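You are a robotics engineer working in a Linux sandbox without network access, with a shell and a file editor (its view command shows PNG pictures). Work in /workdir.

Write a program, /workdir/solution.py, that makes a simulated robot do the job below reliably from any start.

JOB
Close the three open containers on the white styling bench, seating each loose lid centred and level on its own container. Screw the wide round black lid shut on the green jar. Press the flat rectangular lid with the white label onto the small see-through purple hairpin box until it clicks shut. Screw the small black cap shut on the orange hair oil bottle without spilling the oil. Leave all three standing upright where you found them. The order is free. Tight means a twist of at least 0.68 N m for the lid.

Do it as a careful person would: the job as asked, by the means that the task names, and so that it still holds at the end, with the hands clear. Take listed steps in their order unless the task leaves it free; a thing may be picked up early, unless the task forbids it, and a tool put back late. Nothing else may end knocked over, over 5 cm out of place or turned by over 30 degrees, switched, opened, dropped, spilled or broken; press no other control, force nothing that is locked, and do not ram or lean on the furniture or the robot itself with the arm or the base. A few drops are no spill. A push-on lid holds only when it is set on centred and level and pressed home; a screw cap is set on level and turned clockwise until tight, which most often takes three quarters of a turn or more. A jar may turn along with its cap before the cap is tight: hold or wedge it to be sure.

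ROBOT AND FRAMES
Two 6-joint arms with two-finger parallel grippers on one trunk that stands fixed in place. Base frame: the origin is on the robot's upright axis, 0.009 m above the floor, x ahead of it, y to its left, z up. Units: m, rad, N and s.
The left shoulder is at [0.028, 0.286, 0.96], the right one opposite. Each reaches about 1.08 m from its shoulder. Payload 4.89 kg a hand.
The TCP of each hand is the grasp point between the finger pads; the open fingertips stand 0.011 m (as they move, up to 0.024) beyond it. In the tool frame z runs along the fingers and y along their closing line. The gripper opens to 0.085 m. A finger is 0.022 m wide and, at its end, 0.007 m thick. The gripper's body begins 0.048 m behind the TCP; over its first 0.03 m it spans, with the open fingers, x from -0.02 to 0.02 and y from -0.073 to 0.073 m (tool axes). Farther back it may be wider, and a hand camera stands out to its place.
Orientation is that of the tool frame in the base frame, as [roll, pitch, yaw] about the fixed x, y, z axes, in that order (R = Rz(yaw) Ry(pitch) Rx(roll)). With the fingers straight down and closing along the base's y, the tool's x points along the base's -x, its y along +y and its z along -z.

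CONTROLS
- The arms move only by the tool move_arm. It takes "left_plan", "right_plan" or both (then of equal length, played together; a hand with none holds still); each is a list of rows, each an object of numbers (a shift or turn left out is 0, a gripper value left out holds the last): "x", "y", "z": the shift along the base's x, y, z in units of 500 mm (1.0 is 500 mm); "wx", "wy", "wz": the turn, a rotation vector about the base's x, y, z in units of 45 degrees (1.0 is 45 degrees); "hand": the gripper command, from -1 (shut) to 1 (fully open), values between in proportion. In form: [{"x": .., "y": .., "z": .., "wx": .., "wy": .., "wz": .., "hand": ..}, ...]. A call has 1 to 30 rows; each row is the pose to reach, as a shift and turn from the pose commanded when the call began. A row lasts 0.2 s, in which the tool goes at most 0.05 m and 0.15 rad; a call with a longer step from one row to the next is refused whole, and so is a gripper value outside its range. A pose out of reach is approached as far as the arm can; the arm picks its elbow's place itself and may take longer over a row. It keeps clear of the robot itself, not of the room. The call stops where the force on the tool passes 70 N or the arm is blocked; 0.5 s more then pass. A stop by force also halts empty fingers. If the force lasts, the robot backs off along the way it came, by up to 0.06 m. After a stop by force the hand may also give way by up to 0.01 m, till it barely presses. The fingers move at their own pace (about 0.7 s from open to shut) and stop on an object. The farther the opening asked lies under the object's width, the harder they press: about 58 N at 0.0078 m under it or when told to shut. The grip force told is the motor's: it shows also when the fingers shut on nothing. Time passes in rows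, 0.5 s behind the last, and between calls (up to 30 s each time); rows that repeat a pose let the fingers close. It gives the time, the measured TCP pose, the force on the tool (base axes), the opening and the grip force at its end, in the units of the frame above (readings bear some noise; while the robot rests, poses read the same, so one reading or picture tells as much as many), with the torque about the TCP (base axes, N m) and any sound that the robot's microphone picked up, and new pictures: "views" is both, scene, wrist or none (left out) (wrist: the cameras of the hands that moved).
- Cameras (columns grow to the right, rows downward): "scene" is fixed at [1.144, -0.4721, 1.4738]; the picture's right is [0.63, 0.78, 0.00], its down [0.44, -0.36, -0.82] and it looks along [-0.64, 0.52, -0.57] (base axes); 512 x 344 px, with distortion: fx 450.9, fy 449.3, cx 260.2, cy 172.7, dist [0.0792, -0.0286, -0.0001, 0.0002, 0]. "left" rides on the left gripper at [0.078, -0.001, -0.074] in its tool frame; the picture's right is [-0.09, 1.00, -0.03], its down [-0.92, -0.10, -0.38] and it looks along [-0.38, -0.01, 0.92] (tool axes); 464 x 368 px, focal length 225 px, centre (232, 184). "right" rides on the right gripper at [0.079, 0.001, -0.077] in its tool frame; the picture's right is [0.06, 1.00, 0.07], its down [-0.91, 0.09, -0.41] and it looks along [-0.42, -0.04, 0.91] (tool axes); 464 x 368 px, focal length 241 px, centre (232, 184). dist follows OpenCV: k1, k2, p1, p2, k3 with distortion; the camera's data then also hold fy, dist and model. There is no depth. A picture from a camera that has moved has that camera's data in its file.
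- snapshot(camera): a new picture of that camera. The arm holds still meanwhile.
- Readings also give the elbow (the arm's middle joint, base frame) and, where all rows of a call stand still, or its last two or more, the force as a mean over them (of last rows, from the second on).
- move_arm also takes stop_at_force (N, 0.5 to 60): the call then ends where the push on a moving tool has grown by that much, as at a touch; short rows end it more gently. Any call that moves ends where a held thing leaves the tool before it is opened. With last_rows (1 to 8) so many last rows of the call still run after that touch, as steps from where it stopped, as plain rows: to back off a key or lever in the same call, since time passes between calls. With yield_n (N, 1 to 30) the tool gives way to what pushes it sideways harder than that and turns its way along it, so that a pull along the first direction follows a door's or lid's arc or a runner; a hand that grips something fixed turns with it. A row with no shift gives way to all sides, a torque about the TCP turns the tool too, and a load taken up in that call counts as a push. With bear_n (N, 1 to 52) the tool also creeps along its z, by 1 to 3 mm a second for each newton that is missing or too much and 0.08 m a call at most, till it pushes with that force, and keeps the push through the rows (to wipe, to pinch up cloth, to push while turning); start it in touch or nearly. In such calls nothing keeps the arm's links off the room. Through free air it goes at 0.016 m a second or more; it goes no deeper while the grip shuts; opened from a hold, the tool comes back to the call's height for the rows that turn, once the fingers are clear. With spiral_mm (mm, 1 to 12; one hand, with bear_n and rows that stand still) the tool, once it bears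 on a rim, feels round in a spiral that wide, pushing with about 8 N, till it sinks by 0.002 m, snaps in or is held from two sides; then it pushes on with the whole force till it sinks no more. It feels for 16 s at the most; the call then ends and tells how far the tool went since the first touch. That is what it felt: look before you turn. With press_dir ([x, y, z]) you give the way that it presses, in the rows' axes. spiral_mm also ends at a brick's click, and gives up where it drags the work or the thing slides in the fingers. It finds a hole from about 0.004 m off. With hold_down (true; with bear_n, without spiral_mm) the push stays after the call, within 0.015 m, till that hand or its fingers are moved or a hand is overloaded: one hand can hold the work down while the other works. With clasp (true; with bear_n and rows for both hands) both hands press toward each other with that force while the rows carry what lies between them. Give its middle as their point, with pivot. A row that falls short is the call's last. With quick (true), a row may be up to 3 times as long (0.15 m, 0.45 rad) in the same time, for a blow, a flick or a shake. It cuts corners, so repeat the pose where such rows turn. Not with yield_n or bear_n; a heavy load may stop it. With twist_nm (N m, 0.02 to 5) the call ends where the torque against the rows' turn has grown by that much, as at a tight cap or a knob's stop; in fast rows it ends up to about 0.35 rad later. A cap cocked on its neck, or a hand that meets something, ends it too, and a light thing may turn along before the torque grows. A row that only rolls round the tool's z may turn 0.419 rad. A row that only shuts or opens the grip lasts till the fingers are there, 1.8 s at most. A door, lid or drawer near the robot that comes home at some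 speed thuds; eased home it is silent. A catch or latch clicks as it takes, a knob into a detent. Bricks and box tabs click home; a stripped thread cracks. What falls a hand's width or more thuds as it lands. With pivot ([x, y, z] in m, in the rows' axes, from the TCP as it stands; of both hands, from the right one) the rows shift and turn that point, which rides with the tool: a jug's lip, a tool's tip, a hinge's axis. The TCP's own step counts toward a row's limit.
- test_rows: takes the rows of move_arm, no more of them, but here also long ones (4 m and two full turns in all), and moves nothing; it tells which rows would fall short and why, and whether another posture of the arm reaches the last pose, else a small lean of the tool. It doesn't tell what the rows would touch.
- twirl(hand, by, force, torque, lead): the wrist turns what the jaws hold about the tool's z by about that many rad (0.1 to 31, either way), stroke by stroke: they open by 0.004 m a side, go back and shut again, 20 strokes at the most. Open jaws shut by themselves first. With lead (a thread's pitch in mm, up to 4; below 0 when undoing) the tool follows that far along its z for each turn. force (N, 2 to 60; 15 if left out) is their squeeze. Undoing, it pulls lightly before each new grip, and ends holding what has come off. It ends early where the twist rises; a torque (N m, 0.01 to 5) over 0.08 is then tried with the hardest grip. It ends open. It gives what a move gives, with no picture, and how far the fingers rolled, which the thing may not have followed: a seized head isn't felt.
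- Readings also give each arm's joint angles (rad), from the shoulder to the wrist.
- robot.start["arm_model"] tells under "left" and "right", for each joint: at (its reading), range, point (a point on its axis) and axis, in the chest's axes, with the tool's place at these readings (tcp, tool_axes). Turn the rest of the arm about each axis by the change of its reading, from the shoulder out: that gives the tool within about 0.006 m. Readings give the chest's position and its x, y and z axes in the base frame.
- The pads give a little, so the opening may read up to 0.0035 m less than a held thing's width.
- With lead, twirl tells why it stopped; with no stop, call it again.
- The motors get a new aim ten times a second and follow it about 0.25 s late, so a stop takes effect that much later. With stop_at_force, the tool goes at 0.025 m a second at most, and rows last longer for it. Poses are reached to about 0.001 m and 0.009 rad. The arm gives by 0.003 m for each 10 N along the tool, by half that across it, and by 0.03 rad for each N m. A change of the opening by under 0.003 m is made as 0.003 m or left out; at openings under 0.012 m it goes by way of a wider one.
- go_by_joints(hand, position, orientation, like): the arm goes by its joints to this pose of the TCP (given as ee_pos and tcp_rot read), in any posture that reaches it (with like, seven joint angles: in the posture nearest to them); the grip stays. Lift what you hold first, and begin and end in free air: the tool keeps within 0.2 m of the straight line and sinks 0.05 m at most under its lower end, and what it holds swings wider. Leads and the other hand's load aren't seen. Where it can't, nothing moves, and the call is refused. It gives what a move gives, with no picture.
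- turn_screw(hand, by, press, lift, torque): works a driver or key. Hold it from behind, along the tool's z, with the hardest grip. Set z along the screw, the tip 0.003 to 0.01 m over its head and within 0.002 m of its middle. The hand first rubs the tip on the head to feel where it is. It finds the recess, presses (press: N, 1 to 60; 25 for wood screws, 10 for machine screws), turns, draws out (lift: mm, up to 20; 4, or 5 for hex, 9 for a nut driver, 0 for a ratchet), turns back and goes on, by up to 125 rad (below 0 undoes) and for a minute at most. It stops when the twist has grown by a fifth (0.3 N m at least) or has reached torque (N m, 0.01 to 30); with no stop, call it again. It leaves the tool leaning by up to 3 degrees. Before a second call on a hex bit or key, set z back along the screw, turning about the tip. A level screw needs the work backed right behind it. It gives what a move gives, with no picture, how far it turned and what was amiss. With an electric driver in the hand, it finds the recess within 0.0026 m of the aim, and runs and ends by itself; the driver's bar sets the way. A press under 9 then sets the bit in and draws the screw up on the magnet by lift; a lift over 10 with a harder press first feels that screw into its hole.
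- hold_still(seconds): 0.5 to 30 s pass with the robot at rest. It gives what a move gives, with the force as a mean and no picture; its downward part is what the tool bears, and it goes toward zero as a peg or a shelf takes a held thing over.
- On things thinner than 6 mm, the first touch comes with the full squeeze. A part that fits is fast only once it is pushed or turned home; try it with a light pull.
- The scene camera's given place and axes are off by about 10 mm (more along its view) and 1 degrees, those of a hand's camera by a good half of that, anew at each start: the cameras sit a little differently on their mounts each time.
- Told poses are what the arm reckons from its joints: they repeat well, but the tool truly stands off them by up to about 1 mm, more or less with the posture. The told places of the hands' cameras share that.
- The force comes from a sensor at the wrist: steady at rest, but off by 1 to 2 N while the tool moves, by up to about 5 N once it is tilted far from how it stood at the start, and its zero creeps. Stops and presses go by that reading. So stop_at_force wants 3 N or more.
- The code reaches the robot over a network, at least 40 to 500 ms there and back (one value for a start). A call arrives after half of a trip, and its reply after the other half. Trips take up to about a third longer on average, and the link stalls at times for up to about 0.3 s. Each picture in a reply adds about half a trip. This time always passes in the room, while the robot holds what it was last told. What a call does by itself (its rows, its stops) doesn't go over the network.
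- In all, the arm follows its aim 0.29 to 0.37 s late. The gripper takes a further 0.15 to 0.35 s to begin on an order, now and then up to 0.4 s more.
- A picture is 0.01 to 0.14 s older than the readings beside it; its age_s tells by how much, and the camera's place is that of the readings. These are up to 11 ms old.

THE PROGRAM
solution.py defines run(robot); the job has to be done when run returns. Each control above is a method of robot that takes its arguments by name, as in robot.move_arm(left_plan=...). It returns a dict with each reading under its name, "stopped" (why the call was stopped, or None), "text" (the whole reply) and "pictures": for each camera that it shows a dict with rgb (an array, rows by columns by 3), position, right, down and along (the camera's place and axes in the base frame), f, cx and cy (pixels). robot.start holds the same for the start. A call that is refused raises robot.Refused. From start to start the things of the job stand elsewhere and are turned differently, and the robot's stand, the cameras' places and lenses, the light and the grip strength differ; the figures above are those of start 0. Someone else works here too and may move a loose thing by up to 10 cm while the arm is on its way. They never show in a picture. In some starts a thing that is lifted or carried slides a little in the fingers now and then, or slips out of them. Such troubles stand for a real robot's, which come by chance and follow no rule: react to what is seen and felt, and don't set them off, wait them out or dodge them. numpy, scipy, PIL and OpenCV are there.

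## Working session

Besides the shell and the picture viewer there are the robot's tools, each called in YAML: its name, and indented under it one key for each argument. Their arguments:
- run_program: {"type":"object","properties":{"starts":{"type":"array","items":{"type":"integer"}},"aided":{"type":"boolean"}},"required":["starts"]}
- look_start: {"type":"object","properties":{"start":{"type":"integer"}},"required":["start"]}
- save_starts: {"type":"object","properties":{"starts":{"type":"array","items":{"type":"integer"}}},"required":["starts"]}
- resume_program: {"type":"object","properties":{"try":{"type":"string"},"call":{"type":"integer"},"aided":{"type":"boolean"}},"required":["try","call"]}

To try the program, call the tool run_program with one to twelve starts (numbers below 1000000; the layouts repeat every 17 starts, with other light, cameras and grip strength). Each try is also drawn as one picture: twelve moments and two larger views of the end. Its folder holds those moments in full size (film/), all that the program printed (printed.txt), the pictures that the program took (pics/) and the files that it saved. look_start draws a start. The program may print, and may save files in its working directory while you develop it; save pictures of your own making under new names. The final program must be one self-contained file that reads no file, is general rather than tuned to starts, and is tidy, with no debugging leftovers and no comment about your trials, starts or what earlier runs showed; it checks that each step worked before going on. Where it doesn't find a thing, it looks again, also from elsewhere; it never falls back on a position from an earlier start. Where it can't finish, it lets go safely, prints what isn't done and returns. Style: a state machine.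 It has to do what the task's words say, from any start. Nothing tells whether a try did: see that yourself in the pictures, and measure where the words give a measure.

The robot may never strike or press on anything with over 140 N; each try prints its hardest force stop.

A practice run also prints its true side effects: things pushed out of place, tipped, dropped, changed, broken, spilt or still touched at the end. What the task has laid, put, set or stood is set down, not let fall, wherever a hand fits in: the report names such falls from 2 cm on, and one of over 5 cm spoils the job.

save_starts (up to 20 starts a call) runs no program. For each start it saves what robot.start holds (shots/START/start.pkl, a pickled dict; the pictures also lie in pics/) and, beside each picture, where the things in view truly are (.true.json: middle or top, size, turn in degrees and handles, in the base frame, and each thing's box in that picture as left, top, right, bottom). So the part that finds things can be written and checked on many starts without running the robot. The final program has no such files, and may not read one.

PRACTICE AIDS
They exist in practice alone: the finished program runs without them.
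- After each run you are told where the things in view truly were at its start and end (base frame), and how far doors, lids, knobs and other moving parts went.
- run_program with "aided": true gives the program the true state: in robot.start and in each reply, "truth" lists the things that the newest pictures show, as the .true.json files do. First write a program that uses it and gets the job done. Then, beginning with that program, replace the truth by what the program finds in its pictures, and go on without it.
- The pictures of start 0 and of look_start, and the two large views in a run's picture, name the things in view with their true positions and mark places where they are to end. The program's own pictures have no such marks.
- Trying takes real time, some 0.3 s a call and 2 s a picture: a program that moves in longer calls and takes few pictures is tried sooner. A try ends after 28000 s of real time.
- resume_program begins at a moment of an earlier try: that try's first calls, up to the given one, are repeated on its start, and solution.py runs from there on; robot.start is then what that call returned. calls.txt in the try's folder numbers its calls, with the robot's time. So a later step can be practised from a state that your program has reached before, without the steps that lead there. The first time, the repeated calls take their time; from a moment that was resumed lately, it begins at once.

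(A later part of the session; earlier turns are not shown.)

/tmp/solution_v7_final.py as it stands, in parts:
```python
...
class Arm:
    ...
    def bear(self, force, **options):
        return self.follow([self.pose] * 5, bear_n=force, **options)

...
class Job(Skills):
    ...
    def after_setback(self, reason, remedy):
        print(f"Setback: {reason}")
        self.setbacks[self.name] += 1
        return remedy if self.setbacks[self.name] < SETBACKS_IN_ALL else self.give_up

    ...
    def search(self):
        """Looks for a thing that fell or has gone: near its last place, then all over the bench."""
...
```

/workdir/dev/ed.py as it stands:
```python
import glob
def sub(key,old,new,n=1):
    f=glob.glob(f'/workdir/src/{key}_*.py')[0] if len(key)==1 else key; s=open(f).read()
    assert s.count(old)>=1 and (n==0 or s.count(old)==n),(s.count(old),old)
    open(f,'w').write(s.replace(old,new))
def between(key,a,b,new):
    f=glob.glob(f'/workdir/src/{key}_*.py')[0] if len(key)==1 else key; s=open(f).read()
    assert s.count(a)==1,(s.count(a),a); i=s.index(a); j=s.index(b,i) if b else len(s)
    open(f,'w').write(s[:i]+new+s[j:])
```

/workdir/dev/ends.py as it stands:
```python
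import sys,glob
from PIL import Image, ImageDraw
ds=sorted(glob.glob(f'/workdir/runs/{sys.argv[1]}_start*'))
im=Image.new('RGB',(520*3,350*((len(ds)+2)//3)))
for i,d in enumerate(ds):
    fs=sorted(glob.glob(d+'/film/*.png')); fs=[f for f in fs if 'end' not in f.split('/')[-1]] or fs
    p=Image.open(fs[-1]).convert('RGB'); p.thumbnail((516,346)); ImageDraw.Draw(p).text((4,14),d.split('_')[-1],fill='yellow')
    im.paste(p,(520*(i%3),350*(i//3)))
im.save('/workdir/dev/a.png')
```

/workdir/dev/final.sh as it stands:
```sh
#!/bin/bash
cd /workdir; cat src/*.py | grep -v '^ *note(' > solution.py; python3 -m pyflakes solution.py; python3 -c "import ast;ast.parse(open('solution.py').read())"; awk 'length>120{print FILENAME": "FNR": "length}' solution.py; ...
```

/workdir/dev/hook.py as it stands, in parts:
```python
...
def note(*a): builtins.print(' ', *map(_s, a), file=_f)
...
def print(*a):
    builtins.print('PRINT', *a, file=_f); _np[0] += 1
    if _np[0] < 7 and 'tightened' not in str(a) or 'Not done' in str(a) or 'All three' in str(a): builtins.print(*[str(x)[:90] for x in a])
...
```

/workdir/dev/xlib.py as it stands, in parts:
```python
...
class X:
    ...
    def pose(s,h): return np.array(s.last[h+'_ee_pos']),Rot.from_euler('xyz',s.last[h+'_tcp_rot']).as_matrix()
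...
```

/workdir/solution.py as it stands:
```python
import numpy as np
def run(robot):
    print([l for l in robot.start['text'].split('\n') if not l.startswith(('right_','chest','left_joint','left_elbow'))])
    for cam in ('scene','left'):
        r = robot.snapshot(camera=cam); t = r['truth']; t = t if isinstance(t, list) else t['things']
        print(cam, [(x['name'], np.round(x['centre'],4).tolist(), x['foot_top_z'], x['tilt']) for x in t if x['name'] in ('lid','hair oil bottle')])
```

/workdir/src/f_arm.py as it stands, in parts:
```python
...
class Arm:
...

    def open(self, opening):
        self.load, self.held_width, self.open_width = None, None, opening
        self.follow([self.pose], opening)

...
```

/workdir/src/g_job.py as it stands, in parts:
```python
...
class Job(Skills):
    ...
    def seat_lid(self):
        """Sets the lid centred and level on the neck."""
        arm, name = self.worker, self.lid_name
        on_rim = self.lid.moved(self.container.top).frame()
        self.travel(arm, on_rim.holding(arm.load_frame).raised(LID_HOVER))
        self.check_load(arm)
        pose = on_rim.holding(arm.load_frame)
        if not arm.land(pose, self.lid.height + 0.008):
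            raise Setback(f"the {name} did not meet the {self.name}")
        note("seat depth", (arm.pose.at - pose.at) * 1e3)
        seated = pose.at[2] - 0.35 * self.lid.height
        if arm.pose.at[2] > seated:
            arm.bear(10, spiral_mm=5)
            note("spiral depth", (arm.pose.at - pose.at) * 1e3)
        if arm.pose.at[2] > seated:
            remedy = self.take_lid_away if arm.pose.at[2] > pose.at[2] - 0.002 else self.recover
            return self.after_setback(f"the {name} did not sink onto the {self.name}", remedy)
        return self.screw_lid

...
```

```bash
cd /workdir && python3 - <<'E'
import sys; sys.path.insert(0,'dev')
from ed import *
sub('f','''    def open(self, opening):
''','''    def feel_round(self):
        """Bears on a rim and feels for the hole in a spiral. Returns how far the hand has sunk from the rim."""
        self.bear(10, spiral_mm=5)
        went = re.search(r"since the first touch: \\[.*, (\\S+)\\]", self.link.readings["text"])
        return -float(went[1]) if went else 0.0

    def open(self, opening):
''')
between('g','        seated = pose.at[2] - 0.35 * self.lid.height','            return self.after_setback(f"the {name} did not sink','''        needed, sunk = 0.35 * self.lid.height, pose.at[2] - arm.pose.at[2]
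        if sunk < needed:
            felt = arm.feel_round()
            sunk = max(felt, pose.at[2] - arm.pose.at[2])
            note("spiral depth", felt * 1e3, (arm.pose.at - pose.at) * 1e3)
        if sunk < needed:
            remedy = self.take_lid_away if sunk < 0.002 else self.recover
''')
import re
print(re.search(r"since the first touch: \[.*, (\S+)\]", "x\nthe left tool went since the first touch: [-0.0033, 0.0016, -0.0149]\nstopped [1, 2]")[1])
E
grep -h "since the first touch" runs/0{27,29,30,31,32}*/out.txt | sed 's/.*first touch: //' | cut -c1-110 | sort | uniq | head -20; dev/final.sh 2>/dev/null; sed -n '/def seat_lid/,/return self.screw_lid/p' solution.py
```

```text
-0.0149
[-0.0002, -0.0001, -0.0132] stopped in row 5 (right hand): it sank and bears again, or is held from two sides;
[-0.0007, -0.0013, -0.0001]
[-0.0015, -0.0053, 0.0]
[-0.0018, -0.0054, -0.0001]
[-0.0023, -0.0049, 0.0]
[-0.0023, -0.0052, 0.0]
[-0.0024, -0.0046, 0.0]
[-0.0024, -0.0048, 0.0]
[-0.0025, -0.0046, 0.0]
[-0.0025, -0.0052, 0.0]
[-0.0025, -0.0054, 0.0]
[-0.0026, -0.0055, 0.0]
[-0.0053, 0.0006, -0.0083] stopped in row 5 (right hand): it sank and bears again, or is held from two sides; 
[0.0005, -0.0002, -0.0082] stopped in row 5 (right hand): it sank and bears again, or is held from two sides; 
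[0.0009, -0.0002, -0.0119] stopped in row 5 (left hand): it sank and bears again, or is held from two sides; t
[0.0015, 0.0042, -0.013] stopped in row 5 (left hand): it sank and bears again, or is held from two sides; the
[0.002, 0.0025, -0.0001]
[0.0023, -0.0003, -0.013] stopped in row 5 (left hand): it sank and bears again, or is held from two sides; th
[0.0044, -0.0027, 0.0]
[0.0045, -0.0021, 0.0]
1891 solution.py
    def seat_lid(self):
        """Sets the lid centred and level on the neck."""
        arm, name = self.worker, self.lid_name
        on_rim = self.lid.moved(self.container.top).frame()
        self.travel(arm, on_rim.holding(arm.load_frame).raised(LID_HOVER))
        self.check_load(arm)
        pose = on_rim.holding(arm.load_frame)
        if not arm.land(pose, self.lid.height + 0.008):
            raise Setback(f"the {name} did not meet the {self.name}")
        needed, sunk = 0.35 * self.lid.height, pose.at[2] - arm.pose.at[2]
        if sunk < needed:
            felt = arm.feel_round()
            sunk = max(felt, pose.at[2] - arm.pose.at[2])
        if sunk < needed:
            remedy = self.take_lid_away if sunk < 0.002 else self.recover
            return self.after_setback(f"the {name} did not sink onto the {self.name}", remedy)
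        return self.screw_lid
```

run_program:
  starts: [3400,3401,3402,3403,3404,3405,3406,3407,3408]

```text
start 3400: the program ran to its end; ended at 603 s after 263 calls; force stops 0; side effects: none; picture: runs/042_start3400/film.png
truly, at the start (base frame, m): hair clay jar middle [0.84, -0.009, 0.895], turned 30.0 degrees; hairpin box middle [0.685, -0.252, 0.888], turned -82.0 degrees; hair oil bottle middle [0.768, 0.126, 0.936], turned -57.0 degrees; lid middle [0.702, 0.268, 0.877], turned -88.0 degrees; brush pot middle [0.812, 0.334, 0.937], turned -43.0 degrees; hairpin middle [0.674, -0.253, 0.871], turned -87.0 degrees; hairpin middle [0.685, -0.252, 0.871], turned -83.0 degrees; lid middle [0.736, 0.022, 0.874], turned -65.0 degrees; hairpin middle [0.697, -0.25, 0.871], turned -79.0 degrees
truly, at the end (base frame, m): hair clay jar middle [0.841, -0.009, 0.895], turned 15.0 degrees; hairpin box middle [0.685, -0.251, 0.888], turned -82.0 degrees; hair oil bottle middle [0.768, 0.127, 0.936], turned -70.0 degrees; hairpin box lid middle [0.685, -0.251, 0.914], turned -82.0 degrees; hairpin middle [0.674, -0.253, 0.871], turned -87.0 degrees; brush pot middle [0.812, 0.334, 0.937], turned -43.0 degrees; lid middle [0.768, 0.127, 0.999], turned -12.0 degrees
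truly, parts that move: purple clip jaw turns from 0 (shut) to 32 (open) degrees: -0 at the start, -0 to -0 on the way, -0 at the end; teal clip jaw turns from 0 (shut) to 32 (open) degrees: -0 at the start, -0 to -0 on the way, -0 at the end; teal straightener arm turns from -6 (shut) to 0 (open) degrees: -6 at the start, -6 to -6 on the way, -6 at the end; curling tong lever turns from 0 (shut) to 22 (open) degrees: -0 at the start, -0 to -0 on the way, -0 at the end; teal straightener switch turns from -10 (shut) to 10 (open) degrees: -10 at the start, -10 to -10 on the way, -10 at the end; orange clip jaw turns from 0 (shut) to 32 (open) degrees: -0 at the start, -0 to -0 on the way, -0 at the end; roller drawer slides from 0 (shut) to 403 (open) mm: 0 at the start, 0 to 0 on the way, 0 at the end
The jar lid is tightened with 1.30 N m.
The cap is tightened with 0.93 N m.
All three are closed and in their places.

start 3401: the program ran to its end; ended at 609 s after 280 calls; force stops 0; side effects: none; picture: runs/042_start3401/film.png
truly, at the start (base frame, m): hair clay jar middle [0.87, -0.141, 0.824], turned 46.0 degrees; hairpin box middle [0.889, -0.484, 0.818], turned -84.0 degrees; hair oil bottle middle [0.757, 0.154, 0.861], turned -103.0 degrees; lid middle [0.733, 0.244, 0.808], turned -104.0 degrees; lid middle [0.721, -0.017, 0.805], turned -90.0 degrees; hairpin box lid middle [0.733, -0.129, 0.801], turned -135.0 degrees; brush pot middle [0.718, -0.517, 0.871], turned 78.0 degrees
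truly, at the end (base frame, m): hair clay jar middle [0.87, -0.141, 0.824], turned 40.0 degrees; hairpin box middle [0.89, -0.484, 0.818], turned -84.0 degrees; hair oil bottle middle [0.758, 0.153, 0.861], turned -86.0 degrees; brush pot middle [0.718, -0.517, 0.871], turned 78.0 degrees; hairpin box lid middle [0.89, -0.484, 0.841], turned -84.0 degrees; lid middle [0.758, 0.153, 0.918], turned 4.0 degrees
truly, parts that move: teal straightener arm turns from -6 (shut) to 0 (open) degrees: -6 at the start, -6 to -6 on the way, -6 at the end; curling tong lever turns from 0 (shut) to 22 (open) degrees: -0 at the start, -0 to -0 on the way, -0 at the end; curling tong switch turns from -10 (shut) to 10 (open) degrees: -10 at the start, -10 to -10 on the way, -10 at the end; brush drawer slides from 0 (shut) to 407 (open) mm: 0 at the start, 0 to 0 on the way, 0 at the end; teal clip jaw turns from 0 (shut) to 32 (open) degrees: -0 at the start, -0 to -0 on the way, -0 at the end; teal straightener switch turns from -10 (shut) to 10 (open) degrees: -10 at the start, -10 to -10 on the way, -10 at the end; purple clip jaw turns from 0 (shut) to 32 (open) degrees: -0 at the start, -0 to -0 on the way, -0 at the end; orange clip jaw turns from 0 (shut) to 32 (open) degrees: -0 at the start, -0 to -0 on the way, -0 at the end
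The jar lid is tightened with 1.27 N m.
The cap is tightened with 0.83 N m.
All three are closed and in their places.

start 3402: the program ran to its end; ended at 600 s after 262 calls; force stops 0; side effects: none; picture: runs/042_start3402/film.png
truly, at the start (base frame, m): hair clay jar middle [0.886, 0.112, 0.848], turned -63.0 degrees; hairpin box middle [0.857, -0.145, 0.842], turned 93.0 degrees; hair oil bottle middle [0.809, 0.225, 0.887], turned 119.0 degrees; lid middle [0.78, 0.333, 0.831], turned -71.0 degrees; hairpin box lid middle [0.785, -0.026, 0.825], turned -135.0 degrees
truly, at the end (base frame, m): hair clay jar middle [0.886, 0.113, 0.848], turned -73.0 degrees; hairpin box middle [0.857, -0.146, 0.842], turned 92.0 degrees; hair oil bottle middle [0.809, 0.225, 0.887], turned 125.0 degrees; brush pot middle [0.824, -0.381, 0.892], turned -49.0 degrees; lid middle [0.809, 0.225, 0.945], turned 25.0 degrees
truly, parts that move: teal straightener arm turns from -6 (shut) to 0 (open) degrees: -6 at the start, -6 to -6 on the way, -6 at the end; curling tong lever turns from 0 (shut) to 22 (open) degrees: -0 at the start, -0 to -0 on the way, -0 at the end; brush drawer slides from 0 (shut) to 361 (open) mm: 0 at the start, 0 to 0 on the way, 0 at the end; teal straightener switch turns from -10 (shut) to 10 (open) degrees: -10 at the start, -10 to -10 on the way, -10 at the end; curling tong switch turns from -10 (shut) to 10 (open) degrees: -10 at the start, -10 to -10 on the way, -10 at the end; teal clip jaw turns from 0 (shut) to 32 (open) degrees: -0 at the start, -0 to -0 on the way, -0 at the end; purple clip jaw turns from 0 (shut) to 32 (open) degrees: -0 at the start, -0 to -0 on the way, -0 at the end; orange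 clip jaw turns from 0 (shut) to 32 (open) degrees: -0 at the start, -0 to -0 on the way, -0 at the end
The jar lid is tightened with 1.39 N m.
The cap is tightened with 0.98 N m.
All three are closed and in their places.

start 3403: the program ran to its end; ended at 581 s after 245 calls; force stops 0; side effects: none; picture: runs/042_start3403/film.png
truly, at the start (base frame, m): hair clay jar middle [0.872, -0.263, 0.816], turned -86.0 degrees; hairpin box middle [0.892, -0.437, 0.81], turned 106.0 degrees; hair oil bottle middle [0.907, -0.094, 0.853], turned 2.0 degrees; hairpin box lid middle [0.753, -0.299, 0.793], turned -125.0 degrees; hairpin middle [0.892, -0.437, 0.795], turned 105.0 degrees; hairpin middle [0.902, -0.435, 0.795], turned 101.0 degrees; lid middle [0.774, 0.037, 0.8], turned -128.0 degrees; hair roller middle [0.938, -0.561, 0.81], turned 89.0 degrees; brush pot middle [0.875, 0.085, 0.861], turned -167.0 degrees; hair roller middle [0.957, -0.626, 0.81], turned 150.0 degrees; roller tray middle [0.969, -0.585, 0.808], turned -71.0 degrees; purple clip jaw middle [0.976, -0.367, 0.804], turned to -0.0 degrees (shut 0.0, open 32.0); lid middle [0.803, -0.166, 0.797], turned -38.0 degrees; hair roller middle [0.996, -0.546, 0.81], turned -168.0 degrees
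truly, at the end (base frame, m): hair clay jar middle [0.871, -0.263, 0.816], turned -92.0 degrees; hairpin box middle [0.893, -0.438, 0.81], turned 106.0 degrees; hair oil bottle middle [0.907, -0.093, 0.853], turned 3.0 degrees; hairpin box lid middle [0.893, -0.438, 0.833], turned -74.0 degrees
truly, parts that move: purple clip jaw turns from 0 (shut) to 32 (open) degrees: -0 at the start, -0 to -0 on the way, -0 at the end; teal straightener switch turns from -10 (shut) to 10 (open) degrees: -10 at the start, -10 to -10 on the way, -10 at the end; teal straightener arm turns from -6 (shut) to 0 (open) degrees: -6 at the start, -6 to -6 on the way, -6 at the end; curling tong switch turns from -10 (shut) to 10 (open) degrees: -10 at the start, -10 to -10 on the way, -10 at the end; curling tong lever turns from 0 (shut) to 22 (open) degrees: -0 at the start, -0 to -0 on the way, -0 at the end; brush drawer slides from 0 (shut) to 365 (open) mm: 0 at the start, 0 to 0 on the way, 0 at the end; orange clip jaw turns from 0 (shut) to 32 (open) degrees: -0 at the start, -0 to -0 on the way, -0 at the end; teal clip jaw turns from 0 (shut) to 32 (open) degrees: -0 at the start, -0 to -0 on the way, -0 at the end
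The jar lid is tightened with 1.20 N m.
The cap is tightened with 0.95 N m.
All three are closed and in their places.

start 3404: the program ran to its end; ended at 646 s after 265 calls; force stops 0; side effects: none; picture: runs/042_start3404/film.png
truly, at the start (base frame, m): hair clay jar middle [0.877, -0.011, 0.945], turned -177.0 degrees; hairpin box middle [0.85, -0.232, 0.937], turned 162.0 degrees; hair oil bottle middle [0.757, -0.062, 0.987], turned -86.0 degrees; hairpin box lid middle [0.742, -0.175, 0.918], turned -101.0 degrees; brush pot middle [0.81, -0.412, 0.992], turned 34.0 degrees; lid middle [0.763, 0.081, 0.923], turned -57.0 degrees
truly, at the end (base frame, m): hair clay jar middle [0.878, -0.011, 0.945], turned 167.0 degrees; hairpin box middle [0.85, -0.231, 0.937], turned 163.0 degrees; hair oil bottle middle [0.757, -0.062, 0.987], turned -100.0 degrees; brush pot middle [0.81, -0.412, 0.992], turned 34.0 degrees
truly, parts that move: purple clip jaw turns from 0 (shut) to 32 (open) degrees: -0 at the start, -0 to -0 on the way, -0 at the end; teal clip jaw turns from 0 (shut) to 32 (open) degrees: -0 at the start, -0 to -0 on the way, -0 at the end; teal straightener arm turns from -6 (shut) to 0 (open) degrees: -6 at the start, -6 to -6 on the way, -6 at the end; teal straightener switch turns from -10 (shut) to 10 (open) degrees: -10 at the start, -10 to -10 on the way, -10 at the end; curling tong lever turns from 0 (shut) to 22 (open) degrees: -0 at the start, -0 to -0 on the way, -0 at the end; curling tong switch turns from -10 (shut) to 10 (open) degrees: -10 at the start, -10 to -10 on the way, -10 at the end; brush drawer slides from 0 (shut) to 401 (open) mm: 0 at the start, 0 to 0 on the way, 0 at the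 end; orange clip jaw turns from 0 (shut) to 32 (open) degrees: -0 at the start, -0 to -0 on the way, -0 at the end
The jar lid is tightened with 1.00 N m.
The cap is tightened with 0.92 N m.
All three are closed and in their places.

start 3405: the program ran to its end; ended at 648 s after 256 calls; force stops 0; side effects: none; picture: runs/042_start3405/film.png
truly, at the start (base frame, m): hair clay jar middle [0.863, -0.138, 0.716], turned 94.0 degrees; hairpin box middle [0.846, -0.332, 0.71], turned 139.0 degrees; hair oil bottle middle [0.833, 0.007, 0.748], turned 1.0 degrees; lid middle [0.75, 0.124, 0.702], turned -69.0 degrees; brush pot middle [0.856, 0.16, 0.751], turned 112.0 degrees; lid middle [0.77, -0.08, 0.699], turned -57.0 degrees; paddle brush middle [0.985, 0.147, 0.708], turned -84.0 degrees; hairpin box lid middle [0.751, -0.21, 0.696], turned -58.0 degrees; hairpin middle [0.846, -0.332, 0.697], turned 138.0 degrees; hairpin middle [0.853, -0.324, 0.697], turned 134.0 degrees
truly, at the end (base frame, m): hair clay jar middle [0.864, -0.137, 0.716], turned 88.0 degrees; hairpin box middle [0.847, -0.331, 0.71], turned 139.0 degrees; hair oil bottle middle [0.831, 0.007, 0.748], turned -13.0 degrees; hairpin box lid middle [0.847, -0.331, 0.731], turned -41.0 degrees; hairpin middle [0.84, -0.339, 0.697], turned 142.0 degrees; hairpin middle [0.854, -0.324, 0.697], turned 134.0 degrees
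truly, parts that move: teal straightener switch turns from -10 (shut) to 10 (open) degrees: -10 at the start, -10 to -10 on the way, -10 at the end; teal straightener arm turns from -6 (shut) to 0 (open) degrees: -6 at the start, -6 to -6 on the way, -6 at the end; curling tong switch turns from -10 (shut) to 10 (open) degrees: -10 at the start, -10 to -10 on the way, -10 at the end; curling tong lever turns from 0 (shut) to 22 (open) degrees: -0 at the start, -0 to -0 on the way, -0 at the end; brush drawer slides from 0 (shut) to 354 (open) mm: 0 at the start, 0 to 0 on the way, 0 at the end; red dryer heat switch turns from -10 (shut) to 10 (open) degrees: -10 at the start, -10 to -10 on the way, -10 at the end; red dryer power switch turns from -10 (shut) to 10 (open) degrees: -10 at the start, -10 to -10 on the way, -10 at the end; teal clip jaw turns from 0 (shut) to 32 (open) degrees: -0 at the start, -0 to -0 on the way, -0 at the end
The jar lid is tightened with 1.29 N m.
The cap is tightened with 0.98 N m.
All three are closed and in their places.

start 3406: the program ran to its end; ended at 684 s after 253 calls; force stops 0; side effects: none; picture: runs/042_start3406/film.png
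truly, at the start (base frame, m): hair clay jar middle [0.851, -0.285, 0.818], turned -158.0 degrees; hairpin box middle [0.78, -0.435, 0.812], turned -65.0 degrees; hair oil bottle middle [0.887, -0.053, 0.856], turned -61.0 degrees; lid middle [0.729, -0.032, 0.799], turned -48.0 degrees; lid middle [0.769, 0.056, 0.802], turned -134.0 degrees; hairpin middle [0.771, -0.44, 0.797], turned -70.0 degrees; hairpin box lid middle [0.766, -0.252, 0.795], turned -111.0 degrees; hairpin middle [0.781, -0.435, 0.797], turned -66.0 degrees; hairpin middle [0.79, -0.431, 0.797], turned -62.0 degrees
truly, at the end (base frame, m): hair clay jar middle [0.849, -0.284, 0.818], turned -176.0 degrees; hairpin box middle [0.78, -0.436, 0.812], turned -65.0 degrees; hair oil bottle middle [0.888, -0.053, 0.856], turned -77.0 degrees; hairpin box lid middle [0.78, -0.436, 0.835], turned -65.0 degrees; lid middle [0.849, -0.284, 0.841], turned 25.0 degrees; hair roller middle [0.89, -0.56, 0.811], turned 91.0 degrees
truly, parts that move: teal straightener switch turns from -10 (shut) to 10 (open) degrees: -10 at the start, -10 to -10 on the way, -10 at the end; teal straightener arm turns from -6 (shut) to 0 (open) degrees: -6 at the start, -6 to -6 on the way, -6 at the end; curling tong switch turns from -10 (shut) to 10 (open) degrees: -10 at the start, -10 to -10 on the way, -10 at the end; curling tong lever turns from 0 (shut) to 22 (open) degrees: -0 at the start, -0 to -0 on the way, -0 at the end; brush drawer slides from 0 (shut) to 370 (open) mm: 0 at the start, 0 to 0 on the way, 0 at the end; purple clip jaw turns from 0 (shut) to 32 (open) degrees: -0 at the start, -0 to -0 on the way, -0 at the end; orange clip jaw turns from 0 (shut) to 32 (open) degrees: -0 at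 the start, -0 to -0 on the way, -0 at the end; teal clip jaw turns from 0 (shut) to 32 (open) degrees: -0 at the start, -0 to -0 on the way, -0 at the end
The jar lid is tightened with 1.22 N m.
The cap is tightened with 0.97 N m.
All three are closed and in their places.

start 3407: the program ran to its end; ended at 515 s after 215 calls; force stops 0; side effects: none; picture: runs/042_start3407/film.png
truly, at the start (base frame, m): hair clay jar middle [0.861, -0.101, 0.767], turned -72.0 degrees; hairpin box middle [0.721, -0.388, 0.761], turned -50.0 degrees; hair oil bottle middle [0.72, 0.076, 0.801], turned 80.0 degrees; hairpin middle [0.712, -0.395, 0.747], turned -55.0 degrees; hairpin middle [0.721, -0.388, 0.747], turned -51.0 degrees; hairpin middle [0.729, -0.381, 0.747], turned -47.0 degrees; hairpin box lid middle [0.784, -0.262, 0.745], turned -74.0 degrees; brush pot middle [0.75, -0.627, 0.809], turned 116.0 degrees; hair roller middle [0.911, -0.533, 0.761], turned 123.0 degrees
truly, at the end (base frame, m): hair clay jar middle [0.861, -0.101, 0.767], turned -87.0 degrees; hairpin box middle [0.72, -0.388, 0.761], turned -50.0 degrees; hair oil bottle middle [0.719, 0.075, 0.801], turned 69.0 degrees; hairpin box lid middle [0.72, -0.388, 0.783], turned -50.0 degrees; brush pot middle [0.75, -0.627, 0.809], turned 116.0 degrees; hairpin middle [0.721, -0.388, 0.747], turned -51.0 degrees; hairpin middle [0.729, -0.381, 0.747], turned -47.0 degrees
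truly, parts that move: teal straightener switch turns from -10 (shut) to 10 (open) degrees: -10 at the start, -10 to -10 on the way, -10 at the end; teal straightener arm turns from -6 (shut) to 0 (open) degrees: -6 at the start, -6 to -6 on the way, -6 at the end; curling tong switch turns from -10 (shut) to 10 (open) degrees: -10 at the start, -10 to -10 on the way, -10 at the end; curling tong lever turns from 0 (shut) to 22 (open) degrees: -0 at the start, -0 to -0 on the way, -0 at the end; brush drawer slides from 0 (shut) to 368 (open) mm: 0 at the start, 0 to 0 on the way, 0 at the end; purple clip jaw turns from 0 (shut) to 32 (open) degrees: -0 at the start, -0 to -0 on the way, -0 at the end; teal clip jaw turns from 0 (shut) to 32 (open) degrees: -0 at the start, -0 to -0 on the way, -0 at the end; orange clip jaw turns from 0 (shut) to 32 (open) degrees: -0 at the start, -0 to -0 on the way, -0 at the end
The jar lid is tightened with 1.23 N m.
The cap is tightened with 1.02 N m.
All three are closed and in their places.

start 3408: the program ran to its end; ended at 584 s after 267 calls; force stops 0; side effects: none; picture: runs/042_start3408/film.png
truly, at the start (base frame, m): hair clay jar middle [0.882, -0.021, 0.859], turned 144.0 degrees; hairpin box middle [0.839, -0.193, 0.852], turned -153.0 degrees; hair oil bottle middle [0.822, 0.233, 0.897], turned 145.0 degrees; hairpin box lid middle [0.758, -0.11, 0.835], turned -49.0 degrees
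truly, at the end (base frame, m): hair clay jar middle [0.883, -0.021, 0.859], turned 136.0 degrees; hairpin box middle [0.839, -0.192, 0.852], turned -153.0 degrees; hair oil bottle middle [0.821, 0.233, 0.897], turned 139.0 degrees; lid middle [0.821, 0.233, 0.956], turned 57.0 degrees
truly, parts that move: teal straightener arm turns from -6 (shut) to 0 (open) degrees: -6 at the start, -6 to -6 on the way, -6 at the end; curling tong lever turns from 0 (shut) to 22 (open) degrees: -0 at the start, -0 to -0 on the way, -0 at the end; teal straightener switch turns from -10 (shut) to 10 (open) degrees: -10 at the start, -10 to -10 on the way, -10 at the end; teal clip jaw turns from 0 (shut) to 32 (open) degrees: -0 at the start, -0 to -0 on the way, -0 at the end; purple clip jaw turns from 0 (shut) to 32 (open) degrees: -0 at the start, -0 to -0 on the way, -0 at the end; roller drawer slides from 0 (shut) to 405 (open) mm: 0 at the start, 0 to 0 on the way, 0 at the end; orange clip jaw turns from 0 (shut) to 32 (open) degrees: -0 at the start, -0 to -0 on the way, -0 at the end
The jar lid is tightened with 1.40 N m.
The cap is tightened with 0.93 N m.
All three are closed and in their places.
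```

run_program:
  starts: [3409,3410,3411,3412,3413,3414,3415,3416]

```text
start 3409: the program ran to its end; ended at 591 s after 261 calls; force stops 0; side effects: none; picture: runs/043_start3409/film.png
truly, at the start (base frame, m): hair clay jar middle [0.861, -0.145, 0.921], turned 162.0 degrees; hairpin box middle [0.667, -0.325, 0.914], turned -43.0 degrees; hair oil bottle middle [0.878, 0.306, 0.963], turned -19.0 degrees; hairpin middle [0.66, -0.333, 0.898], turned -48.0 degrees; hairpin middle [0.668, -0.325, 0.898], turned -44.0 degrees; hairpin box lid middle [0.699, -0.222, 0.896], turned -109.0 degrees; lid middle [0.688, 0.194, 0.903], turned -96.0 degrees; lid middle [0.759, -0.04, 0.9], turned -99.0 degrees
truly, at the end (base frame, m): hair clay jar middle [0.86, -0.146, 0.921], turned 161.0 degrees; hairpin box middle [0.668, -0.324, 0.914], turned -42.0 degrees; hair oil bottle middle [0.878, 0.306, 0.963], turned -5.0 degrees; hairpin box lid middle [0.668, -0.324, 0.941], turned 138.0 degrees; hairpin middle [0.659, -0.325, 0.898], turned -45.0 degrees; hairpin middle [0.663, -0.319, 0.898], turned -46.0 degrees; lid middle [0.878, 0.306, 1.026], turned 7.0 degrees
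truly, parts that move: purple clip jaw turns from 0 (shut) to 32 (open) degrees: -0 at the start, -0 to -0 on the way, -0 at the end; teal clip jaw turns from 0 (shut) to 32 (open) degrees: -0 at the start, -0 to -0 on the way, -0 at the end; teal straightener arm turns from -6 (shut) to 0 (open) degrees: -6 at the start, -6 to -6 on the way, -6 at the end; teal straightener switch turns from -10 (shut) to 10 (open) degrees: -10 at the start, -10 to -10 on the way, -10 at the end; curling tong lever turns from 0 (shut) to 22 (open) degrees: -0 at the start, -0 to -0 on the way, -0 at the end; curling tong switch turns from -10 (shut) to 10 (open) degrees: -10 at the start, -10 to -10 on the way, -10 at the end; brush drawer slides from 0 (shut) to 405 (open) mm: 0 at the start, 0 to 0 on the way, 0 at the end; orange clip jaw turns from 0 (shut) to 32 (open) degrees: -0 at the start, -0 to -0 on the way, -0 at the end
The jar lid is tightened with 1.38 N m.
The cap is tightened with 0.91 N m.
All three are closed and in their places.

start 3410: the program ran to its end; ended at 603 s after 264 calls; force stops 0; side effects: none; picture: runs/043_start3410/film.png
truly, at the start (base frame, m): hair clay jar middle [0.835, -0.058, 0.829], turned 149.0 degrees; hairpin box middle [0.782, -0.31, 0.823], turned 62.0 degrees; hair oil bottle middle [0.855, 0.156, 0.866], turned 50.0 degrees; lid middle [0.769, 0.3, 0.813], turned -96.0 degrees; lid middle [0.764, 0.055, 0.81], turned -129.0 degrees; hairpin box lid middle [0.748, -0.177, 0.806], turned -145.0 degrees; paddle brush middle [0.933, 0.31, 0.82], turned -67.0 degrees; hairpin middle [0.772, -0.304, 0.808], turned 65.0 degrees; hairpin middle [0.782, -0.31, 0.808], turned 61.0 degrees; hairpin middle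 [0.792, -0.315, 0.808], turned 57.0 degrees
truly, at the end (base frame, m): hair clay jar middle [0.835, -0.059, 0.829], turned 138.0 degrees; hairpin box middle [0.782, -0.311, 0.823], turned 62.0 degrees; hair oil bottle middle [0.855, 0.155, 0.866], turned 44.0 degrees; hairpin box lid middle [0.782, -0.311, 0.846], turned -118.0 degrees; hairpin middle [0.772, -0.305, 0.808], turned 65.0 degrees
truly, parts that move: teal straightener arm turns from -6 (shut) to 0 (open) degrees: -6 at the start, -6 to -6 on the way, -6 at the end; curling tong lever turns from 0 (shut) to 22 (open) degrees: -0 at the start, -0 to -0 on the way, -0 at the end; teal straightener switch turns from -10 (shut) to 10 (open) degrees: -10 at the start, -10 to -10 on the way, -10 at the end; brush drawer slides from 0 (shut) to 402 (open) mm: 0 at the start, 0 to 0 on the way, 0 at the end; teal clip jaw turns from 0 (shut) to 32 (open) degrees: -0 at the start, -0 to -0 on the way, -0 at the end; purple clip jaw turns from 0 (shut) to 32 (open) degrees: -0 at the start, -0 to -0 on the way, -0 at the end; orange clip jaw turns from 0 (shut) to 32 (open) degrees: -0 at the start, -0 to -0 on the way, -0 at the end; roller drawer slides from 0 (shut) to 402 (open) mm: 0 at the start, 0 to 0 on the way, 0 at the end
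The jar lid is tightened with 1.35 N m.
The cap is tightened with 0.98 N m.
All three are closed and in their places.

start 3411: the program ran to its end; ended at 587 s after 260 calls; force stops 0; side effects: none; picture: runs/043_start3411/film.png
truly, at the start (base frame, m): hair clay jar middle [0.891, -0.061, 0.813], turned -149.0 degrees; hairpin box middle [0.859, -0.252, 0.807], turned 79.0 degrees; hair oil bottle middle [0.904, 0.05, 0.85], turned -96.0 degrees; brush pot middle [0.758, 0.041, 0.859], turned 63.0 degrees; lid middle [0.762, 0.164, 0.797], turned -78.0 degrees; hairpin box lid middle [0.749, -0.243, 0.791], turned -124.0 degrees; lid middle [0.761, -0.095, 0.795], turned -87.0 degrees
truly, at the end (base frame, m): hair clay jar middle [0.891, -0.06, 0.813], turned -167.0 degrees; hairpin box middle [0.859, -0.252, 0.807], turned 79.0 degrees; hair oil bottle middle [0.904, 0.05, 0.85], turned -107.0 degrees
truly, parts that move: teal straightener arm turns from -6 (shut) to 0 (open) degrees: -6 at the start, -6 to -6 on the way, -6 at the end; teal straightener switch turns from -10 (shut) to 10 (open) degrees: -10 at the start, -10 to -10 on the way, -10 at the end; curling tong lever turns from 0 (shut) to 22 (open) degrees: -0 at the start, -0 to -0 on the way, -0 at the end; curling tong switch turns from -10 (shut) to 10 (open) degrees: -10 at the start, -10 to -10 on the way, -10 at the end; brush drawer slides from 0 (shut) to 394 (open) mm: 0 at the start, 0 to 0 on the way, 0 at the end; purple clip jaw turns from 0 (shut) to 32 (open) degrees: -0 at the start, -0 to -0 on the way, -0 at the end; orange clip jaw turns from 0 (shut) to 32 (open) degrees: -0 at the start, -0 to -0 on the way, -0 at the end; teal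 clip jaw turns from 0 (shut) to 32 (open) degrees: -0 at the start, -0 to -0 on the way, -0 at the end
The jar lid is tightened with 1.32 N m.
The cap is tightened with 1.04 N m.
All three are closed and in their places.

start 3412: the program ran to its end; ended at 643 s after 293 calls; force stops 0; side effects: none; picture: runs/043_start3412/film.png
truly, at the start (base frame, m): hair clay jar middle [0.835, -0.112, 0.728], turned 43.0 degrees; hairpin box middle [0.757, -0.254, 0.722], turned 11.0 degrees; hair oil bottle middle [0.769, 0.257, 0.761], turned -129.0 degrees; hairpin middle [0.759, -0.264, 0.708], turned 6.0 degrees; hairpin box lid middle [0.75, -0.148, 0.707], turned -57.0 degrees; purple clip jaw middle [0.916, -0.255, 0.716], turned to -0.0 degrees (shut 0.0, open 32.0); sectioning clip middle [0.916, -0.255, 0.706], turned 168.0 degrees; brush pot middle [0.745, 0.444, 0.769], turned -83.0 degrees; hair roller middle [0.94, -0.401, 0.723], turned 90.0 degrees; lid middle [0.723, 0.035, 0.711], turned -49.0 degrees; lid middle [0.814, 0.186, 0.713], turned -87.0 degrees; hair roller middle [0.986, -0.352, 0.723], turned 29.0 degrees; roller tray middle [0.98, -0.391, 0.721], turned -131.0 degrees
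truly, at the end (base frame, m): hair clay jar middle [0.836, -0.112, 0.728], turned 37.0 degrees; hairpin box middle [0.757, -0.256, 0.722], turned 9.0 degrees; hair oil bottle middle [0.769, 0.258, 0.761], turned -134.0 degrees; brush pot middle [0.745, 0.444, 0.769], turned -83.0 degrees; lid middle [0.769, 0.258, 0.812], turned -2.0 degrees; hairpin box lid middle [0.757, -0.256, 0.743], turned 11.0 degrees
truly, parts that move: purple clip jaw turns from 0 (shut) to 32 (open) degrees: -0 at the start, -0 to -0 on the way, -0 at the end; teal straightener arm turns from -6 (shut) to 0 (open) degrees: -6 at the start, -6 to -6 on the way, -6 at the end; teal straightener switch turns from -10 (shut) to 10 (open) degrees: -10 at the start, -10 to -10 on the way, -10 at the end; curling tong lever turns from 0 (shut) to 22 (open) degrees: -0 at the start, -0 to -0 on the way, -0 at the end; curling tong switch turns from -10 (shut) to 10 (open) degrees: -10 at the start, -10 to -10 on the way, -10 at the end; brush drawer slides from 0 (shut) to 350 (open) mm: 0 at the start, 0 to 0 on the way, 0 at the end; red dryer heat switch turns from -10 (shut) to 10 (open) degrees: -10 at the start, -10 to -10 on the way, -10 at the end; red dryer power switch turns from -10 (shut) to 10 (open) degrees: -10 at the start, -10 to -10 on the way, -10 at the end
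Setback: the right hand was stopped: stopped in row 5 (right hand): the held thing left the tool; the commanded pose is now the measured one
The jar lid is tightened with 1.24 N m.
The cap is tightened with 0.93 N m.
All three are closed and in their places.

start 3413: the program ran to its end; ended at 572 s after 259 calls; force stops 0; side effects: none; picture: runs/043_start3413/film.png
truly, at the start (base frame, m): hair clay jar middle [0.871, 0.121, 0.905], turned 106.0 degrees; hairpin box middle [0.857, -0.349, 0.898], turned 110.0 degrees; hair oil bottle middle [0.914, 0.246, 0.947], turned -102.0 degrees; lid middle [0.814, 0.28, 0.887], turned -73.0 degrees; hairpin box lid middle [0.83, -0.2, 0.88], turned -119.0 degrees; lid middle [0.831, 0.007, 0.884], turned -59.0 degrees
truly, at the end (base frame, m): hair clay jar middle [0.872, 0.122, 0.905], turned 104.0 degrees; hairpin box middle [0.857, -0.349, 0.898], turned 110.0 degrees; hair oil bottle middle [0.914, 0.245, 0.947], turned -103.0 degrees; hairpin box lid middle [0.857, -0.349, 0.924], turned -70.0 degrees; brush pot middle [0.902, -0.55, 0.952], turned 149.0 degrees; hairpin middle [0.846, -0.353, 0.882], turned 112.0 degrees; hairpin middle [0.856, -0.349, 0.882], turned 108.0 degrees; hairpin middle [0.866, -0.347, 0.882], turned 105.0 degrees
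truly, parts that move: teal straightener arm turns from -6 (shut) to 0 (open) degrees: -6 at the start, -6 to -6 on the way, -6 at the end; teal straightener switch turns from -10 (shut) to 10 (open) degrees: -10 at the start, -10 to -10 on the way, -10 at the end; curling tong lever turns from 0 (shut) to 22 (open) degrees: -0 at the start, -0 to -0 on the way, -0 at the end; curling tong switch turns from -10 (shut) to 10 (open) degrees: -10 at the start, -10 to -10 on the way, -10 at the end; brush drawer slides from 0 (shut) to 393 (open) mm: 0 at the start, 0 to 0 on the way, 0 at the end; purple clip jaw turns from 0 (shut) to 32 (open) degrees: -0 at the start, -0 to -0 on the way, -0 at the end; orange clip jaw turns from 0 (shut) to 32 (open) degrees: -0 at the start, -0 to -0 on the way, -0 at the end; teal clip jaw turns from 0 (shut) to 32 (open) degrees: -0 at the start, -0 to -0 on the way, -0 at the end
The jar lid is tightened with 1.33 N m.
The cap is tightened with 0.96 N m.
All three are closed and in their places.

start 3414: the program ran to its end; ended at 553 s after 252 calls; force stops 0; side effects: none; picture: runs/043_start3414/film.png
truly, at the start (base frame, m): hair clay jar middle [0.887, -0.016, 0.937], turned -8.0 degrees; hairpin box middle [0.746, -0.384, 0.93], turned -41.0 degrees; hair oil bottle middle [0.856, 0.082, 0.98], turned 79.0 degrees
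truly, at the end (base frame, m): hair clay jar middle [0.889, -0.015, 0.937], turned -20.0 degrees; hairpin box middle [0.747, -0.384, 0.93], turned -41.0 degrees; hair oil bottle middle [0.855, 0.081, 0.98], turned 70.0 degrees; hairpin box lid middle [0.747, -0.384, 0.957], turned -41.0 degrees; hairpin middle [0.739, -0.393, 0.913], turned -46.0 degrees; hairpin middle [0.747, -0.384, 0.913], turned -42.0 degrees; hairpin middle [0.755, -0.375, 0.913], turned -38.0 degrees
truly, parts that move: teal clip jaw turns from 0 (shut) to 32 (open) degrees: -0 at the start, -0 to -0 on the way, -0 at the end; purple clip jaw turns from 0 (shut) to 32 (open) degrees: -0 at the start, -0 to -0 on the way, -0 at the end; teal straightener arm turns from -6 (shut) to 0 (open) degrees: -6 at the start, -6 to -6 on the way, -6 at the end; teal straightener switch turns from -10 (shut) to 10 (open) degrees: -10 at the start, -10 to -10 on the way, -10 at the end; curling tong lever turns from 0 (shut) to 22 (open) degrees: -0 at the start, -0 to -0 on the way, -0 at the end; curling tong switch turns from -10 (shut) to 10 (open) degrees: -10 at the start, -10 to -10 on the way, -10 at the end; orange clip jaw turns from 0 (shut) to 32 (open) degrees: -0 at the start, -0 to -0 on the way, -0 at the end; roller drawer slides from 0 (shut) to 409 (open) mm: 0 at the start, 0 to 0 on the way, 0 at the end
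The jar lid is tightened with 1.41 N m.
The cap is tightened with 1.01 N m.
All three are closed and in their places.

start 3415: the program ran to its end; ended at 568 s after 256 calls; force stops 0; side effects: none; picture: runs/043_start3415/film.png
truly, at the start (base frame, m): hair clay jar middle [0.919, -0.048, 0.815], turned -73.0 degrees; hairpin box middle [0.827, -0.387, 0.809], turned 72.0 degrees; hair oil bottle middle [0.821, 0.24, 0.852], turned 25.0 degrees; hairpin box lid middle [0.833, -0.234, 0.792], turned -68.0 degrees; lid middle [0.834, -0.115, 0.796], turned -122.0 degrees
truly, at the end (base frame, m): hair clay jar middle [0.919, -0.047, 0.815], turned -78.0 degrees; hairpin box middle [0.827, -0.386, 0.809], turned 72.0 degrees; hair oil bottle middle [0.822, 0.238, 0.852], turned 31.0 degrees; hairpin box lid middle [0.827, -0.386, 0.832], turned -108.0 degrees; lid middle [0.822, 0.238, 0.909], turned -9.0 degrees; brush pot middle [0.899, 0.399, 0.856], turned 44.0 degrees
truly, parts that move: teal straightener switch turns from -10 (shut) to 10 (open) degrees: -10 at the start, -10 to -10 on the way, -10 at the end; teal straightener arm turns from -6 (shut) to 0 (open) degrees: -6 at the start, -6 to -6 on the way, -6 at the end; curling tong switch turns from -10 (shut) to 10 (open) degrees: -10 at the start, -10 to -10 on the way, -10 at the end; curling tong lever turns from 0 (shut) to 22 (open) degrees: -0 at the start, -0 to -0 on the way, -0 at the end; brush drawer slides from 0 (shut) to 365 (open) mm: 0 at the start, 0 to 0 on the way, 0 at the end; purple clip jaw turns from 0 (shut) to 32 (open) degrees: -0 at the start, -0 to -0 on the way, -0 at the end; orange clip jaw turns from 0 (shut) to 32 (open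) degrees: -0 at the start, -0 to -0 on the way, -0 at the end; teal clip jaw turns from 0 (shut) to 32 (open) degrees: -0 at the start, -0 to -0 on the way, -0 at the end
The jar lid is tightened with 1.29 N m.
The cap is tightened with 1.05 N m.
All three are closed and in their places.

start 3416: the program ran to its end; ended at 614 s after 259 calls; force stops 0; side effects: none; picture: runs/043_start3416/film.png
truly, at the start (base frame, m): hair clay jar middle [0.88, -0.153, 0.905], turned -117.0 degrees; hairpin box middle [0.842, -0.581, 0.898], turned -147.0 degrees; hair oil bottle middle [0.841, 0.239, 0.946], turned -164.0 degrees; brush pot middle [0.728, -0.431, 0.953], turned 143.0 degrees; hairpin box lid middle [0.774, -0.306, 0.88], turned -60.0 degrees; lid middle [0.766, 0.052, 0.887], turned -89.0 degrees; lid middle [0.74, -0.14, 0.884], turned -39.0 degrees
truly, at the end (base frame, m): hair clay jar middle [0.88, -0.154, 0.905], turned -124.0 degrees; hairpin box middle [0.842, -0.582, 0.898], turned -147.0 degrees; hair oil bottle middle [0.841, 0.238, 0.946], turned -174.0 degrees; brush pot middle [0.728, -0.431, 0.953], turned 143.0 degrees; hairpin box lid middle [0.842, -0.582, 0.924], turned 33.0 degrees; lid middle [0.841, 0.238, 1.009], turned -8.0 degrees
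truly, parts that move: teal clip jaw turns from 0 (shut) to 32 (open) degrees: -0 at the start, -0 to -0 on the way, -0 at the end; teal straightener arm turns from -6 (shut) to 0 (open) degrees: -6 at the start, -6 to -6 on the way, -6 at the end; teal straightener switch turns from -10 (shut) to 10 (open) degrees: -10 at the start, -10 to -10 on the way, -10 at the end; curling tong lever turns from 0 (shut) to 22 (open) degrees: -0 at the start, -0 to -0 on the way, -0 at the end; curling tong switch turns from -10 (shut) to 10 (open) degrees: -10 at the start, -10 to -10 on the way, -10 at the end; purple clip jaw turns from 0 (shut) to 32 (open) degrees: -0 at the start, -0 to -0 on the way, -0 at the end; orange clip jaw turns from 0 (shut) to 32 (open) degrees: -0 at the start, -0 to -0 on the way, -0 at the end; roller drawer slides from 0 (shut) to 404 (open) mm: 0 at the start, 0 to 0 on the way, 0 at the end
The jar lid is tightened with 1.30 N m.
The cap is tightened with 1.09 N m.
All three are closed and in their places.
```

```bash
cd /workdir && wc -l solution.py && python3 -m py_compile solution.py && python3 dev/ends.py 042 && cp dev/a.png dev/ends_042.png && python3 dev/ends.py 043 && cp dev/a.png dev/ends_043.png && ls -la dev/ends_04*.png && grep -nE "open\(|pickle|truth|imwrite|np\.load|np\.save" solution.py | head
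```

```text
1891 solution.py
-rw-r--r-- 1 agent agent 1392484 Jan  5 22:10 dev/ends_042.png
-rw-r--r-- 1 agent agent 1297197 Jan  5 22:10 dev/ends_043.png
1253:    def open(self, opening):
1336:            arm.open(opening)
1381:        arm.open(0.0)
1432:        arm.open(opening)
1494:            taker.open(min(width + 0.014, FULL_OPENING))
1505:                    arm.open(FULL_OPENING)
1536:        arm.open(arm.open_width)
1670:        arm.open(0.0)
1713:                arm.open(FULL_OPENING)
1765:        self.holder.open(FULL_OPENING)
```

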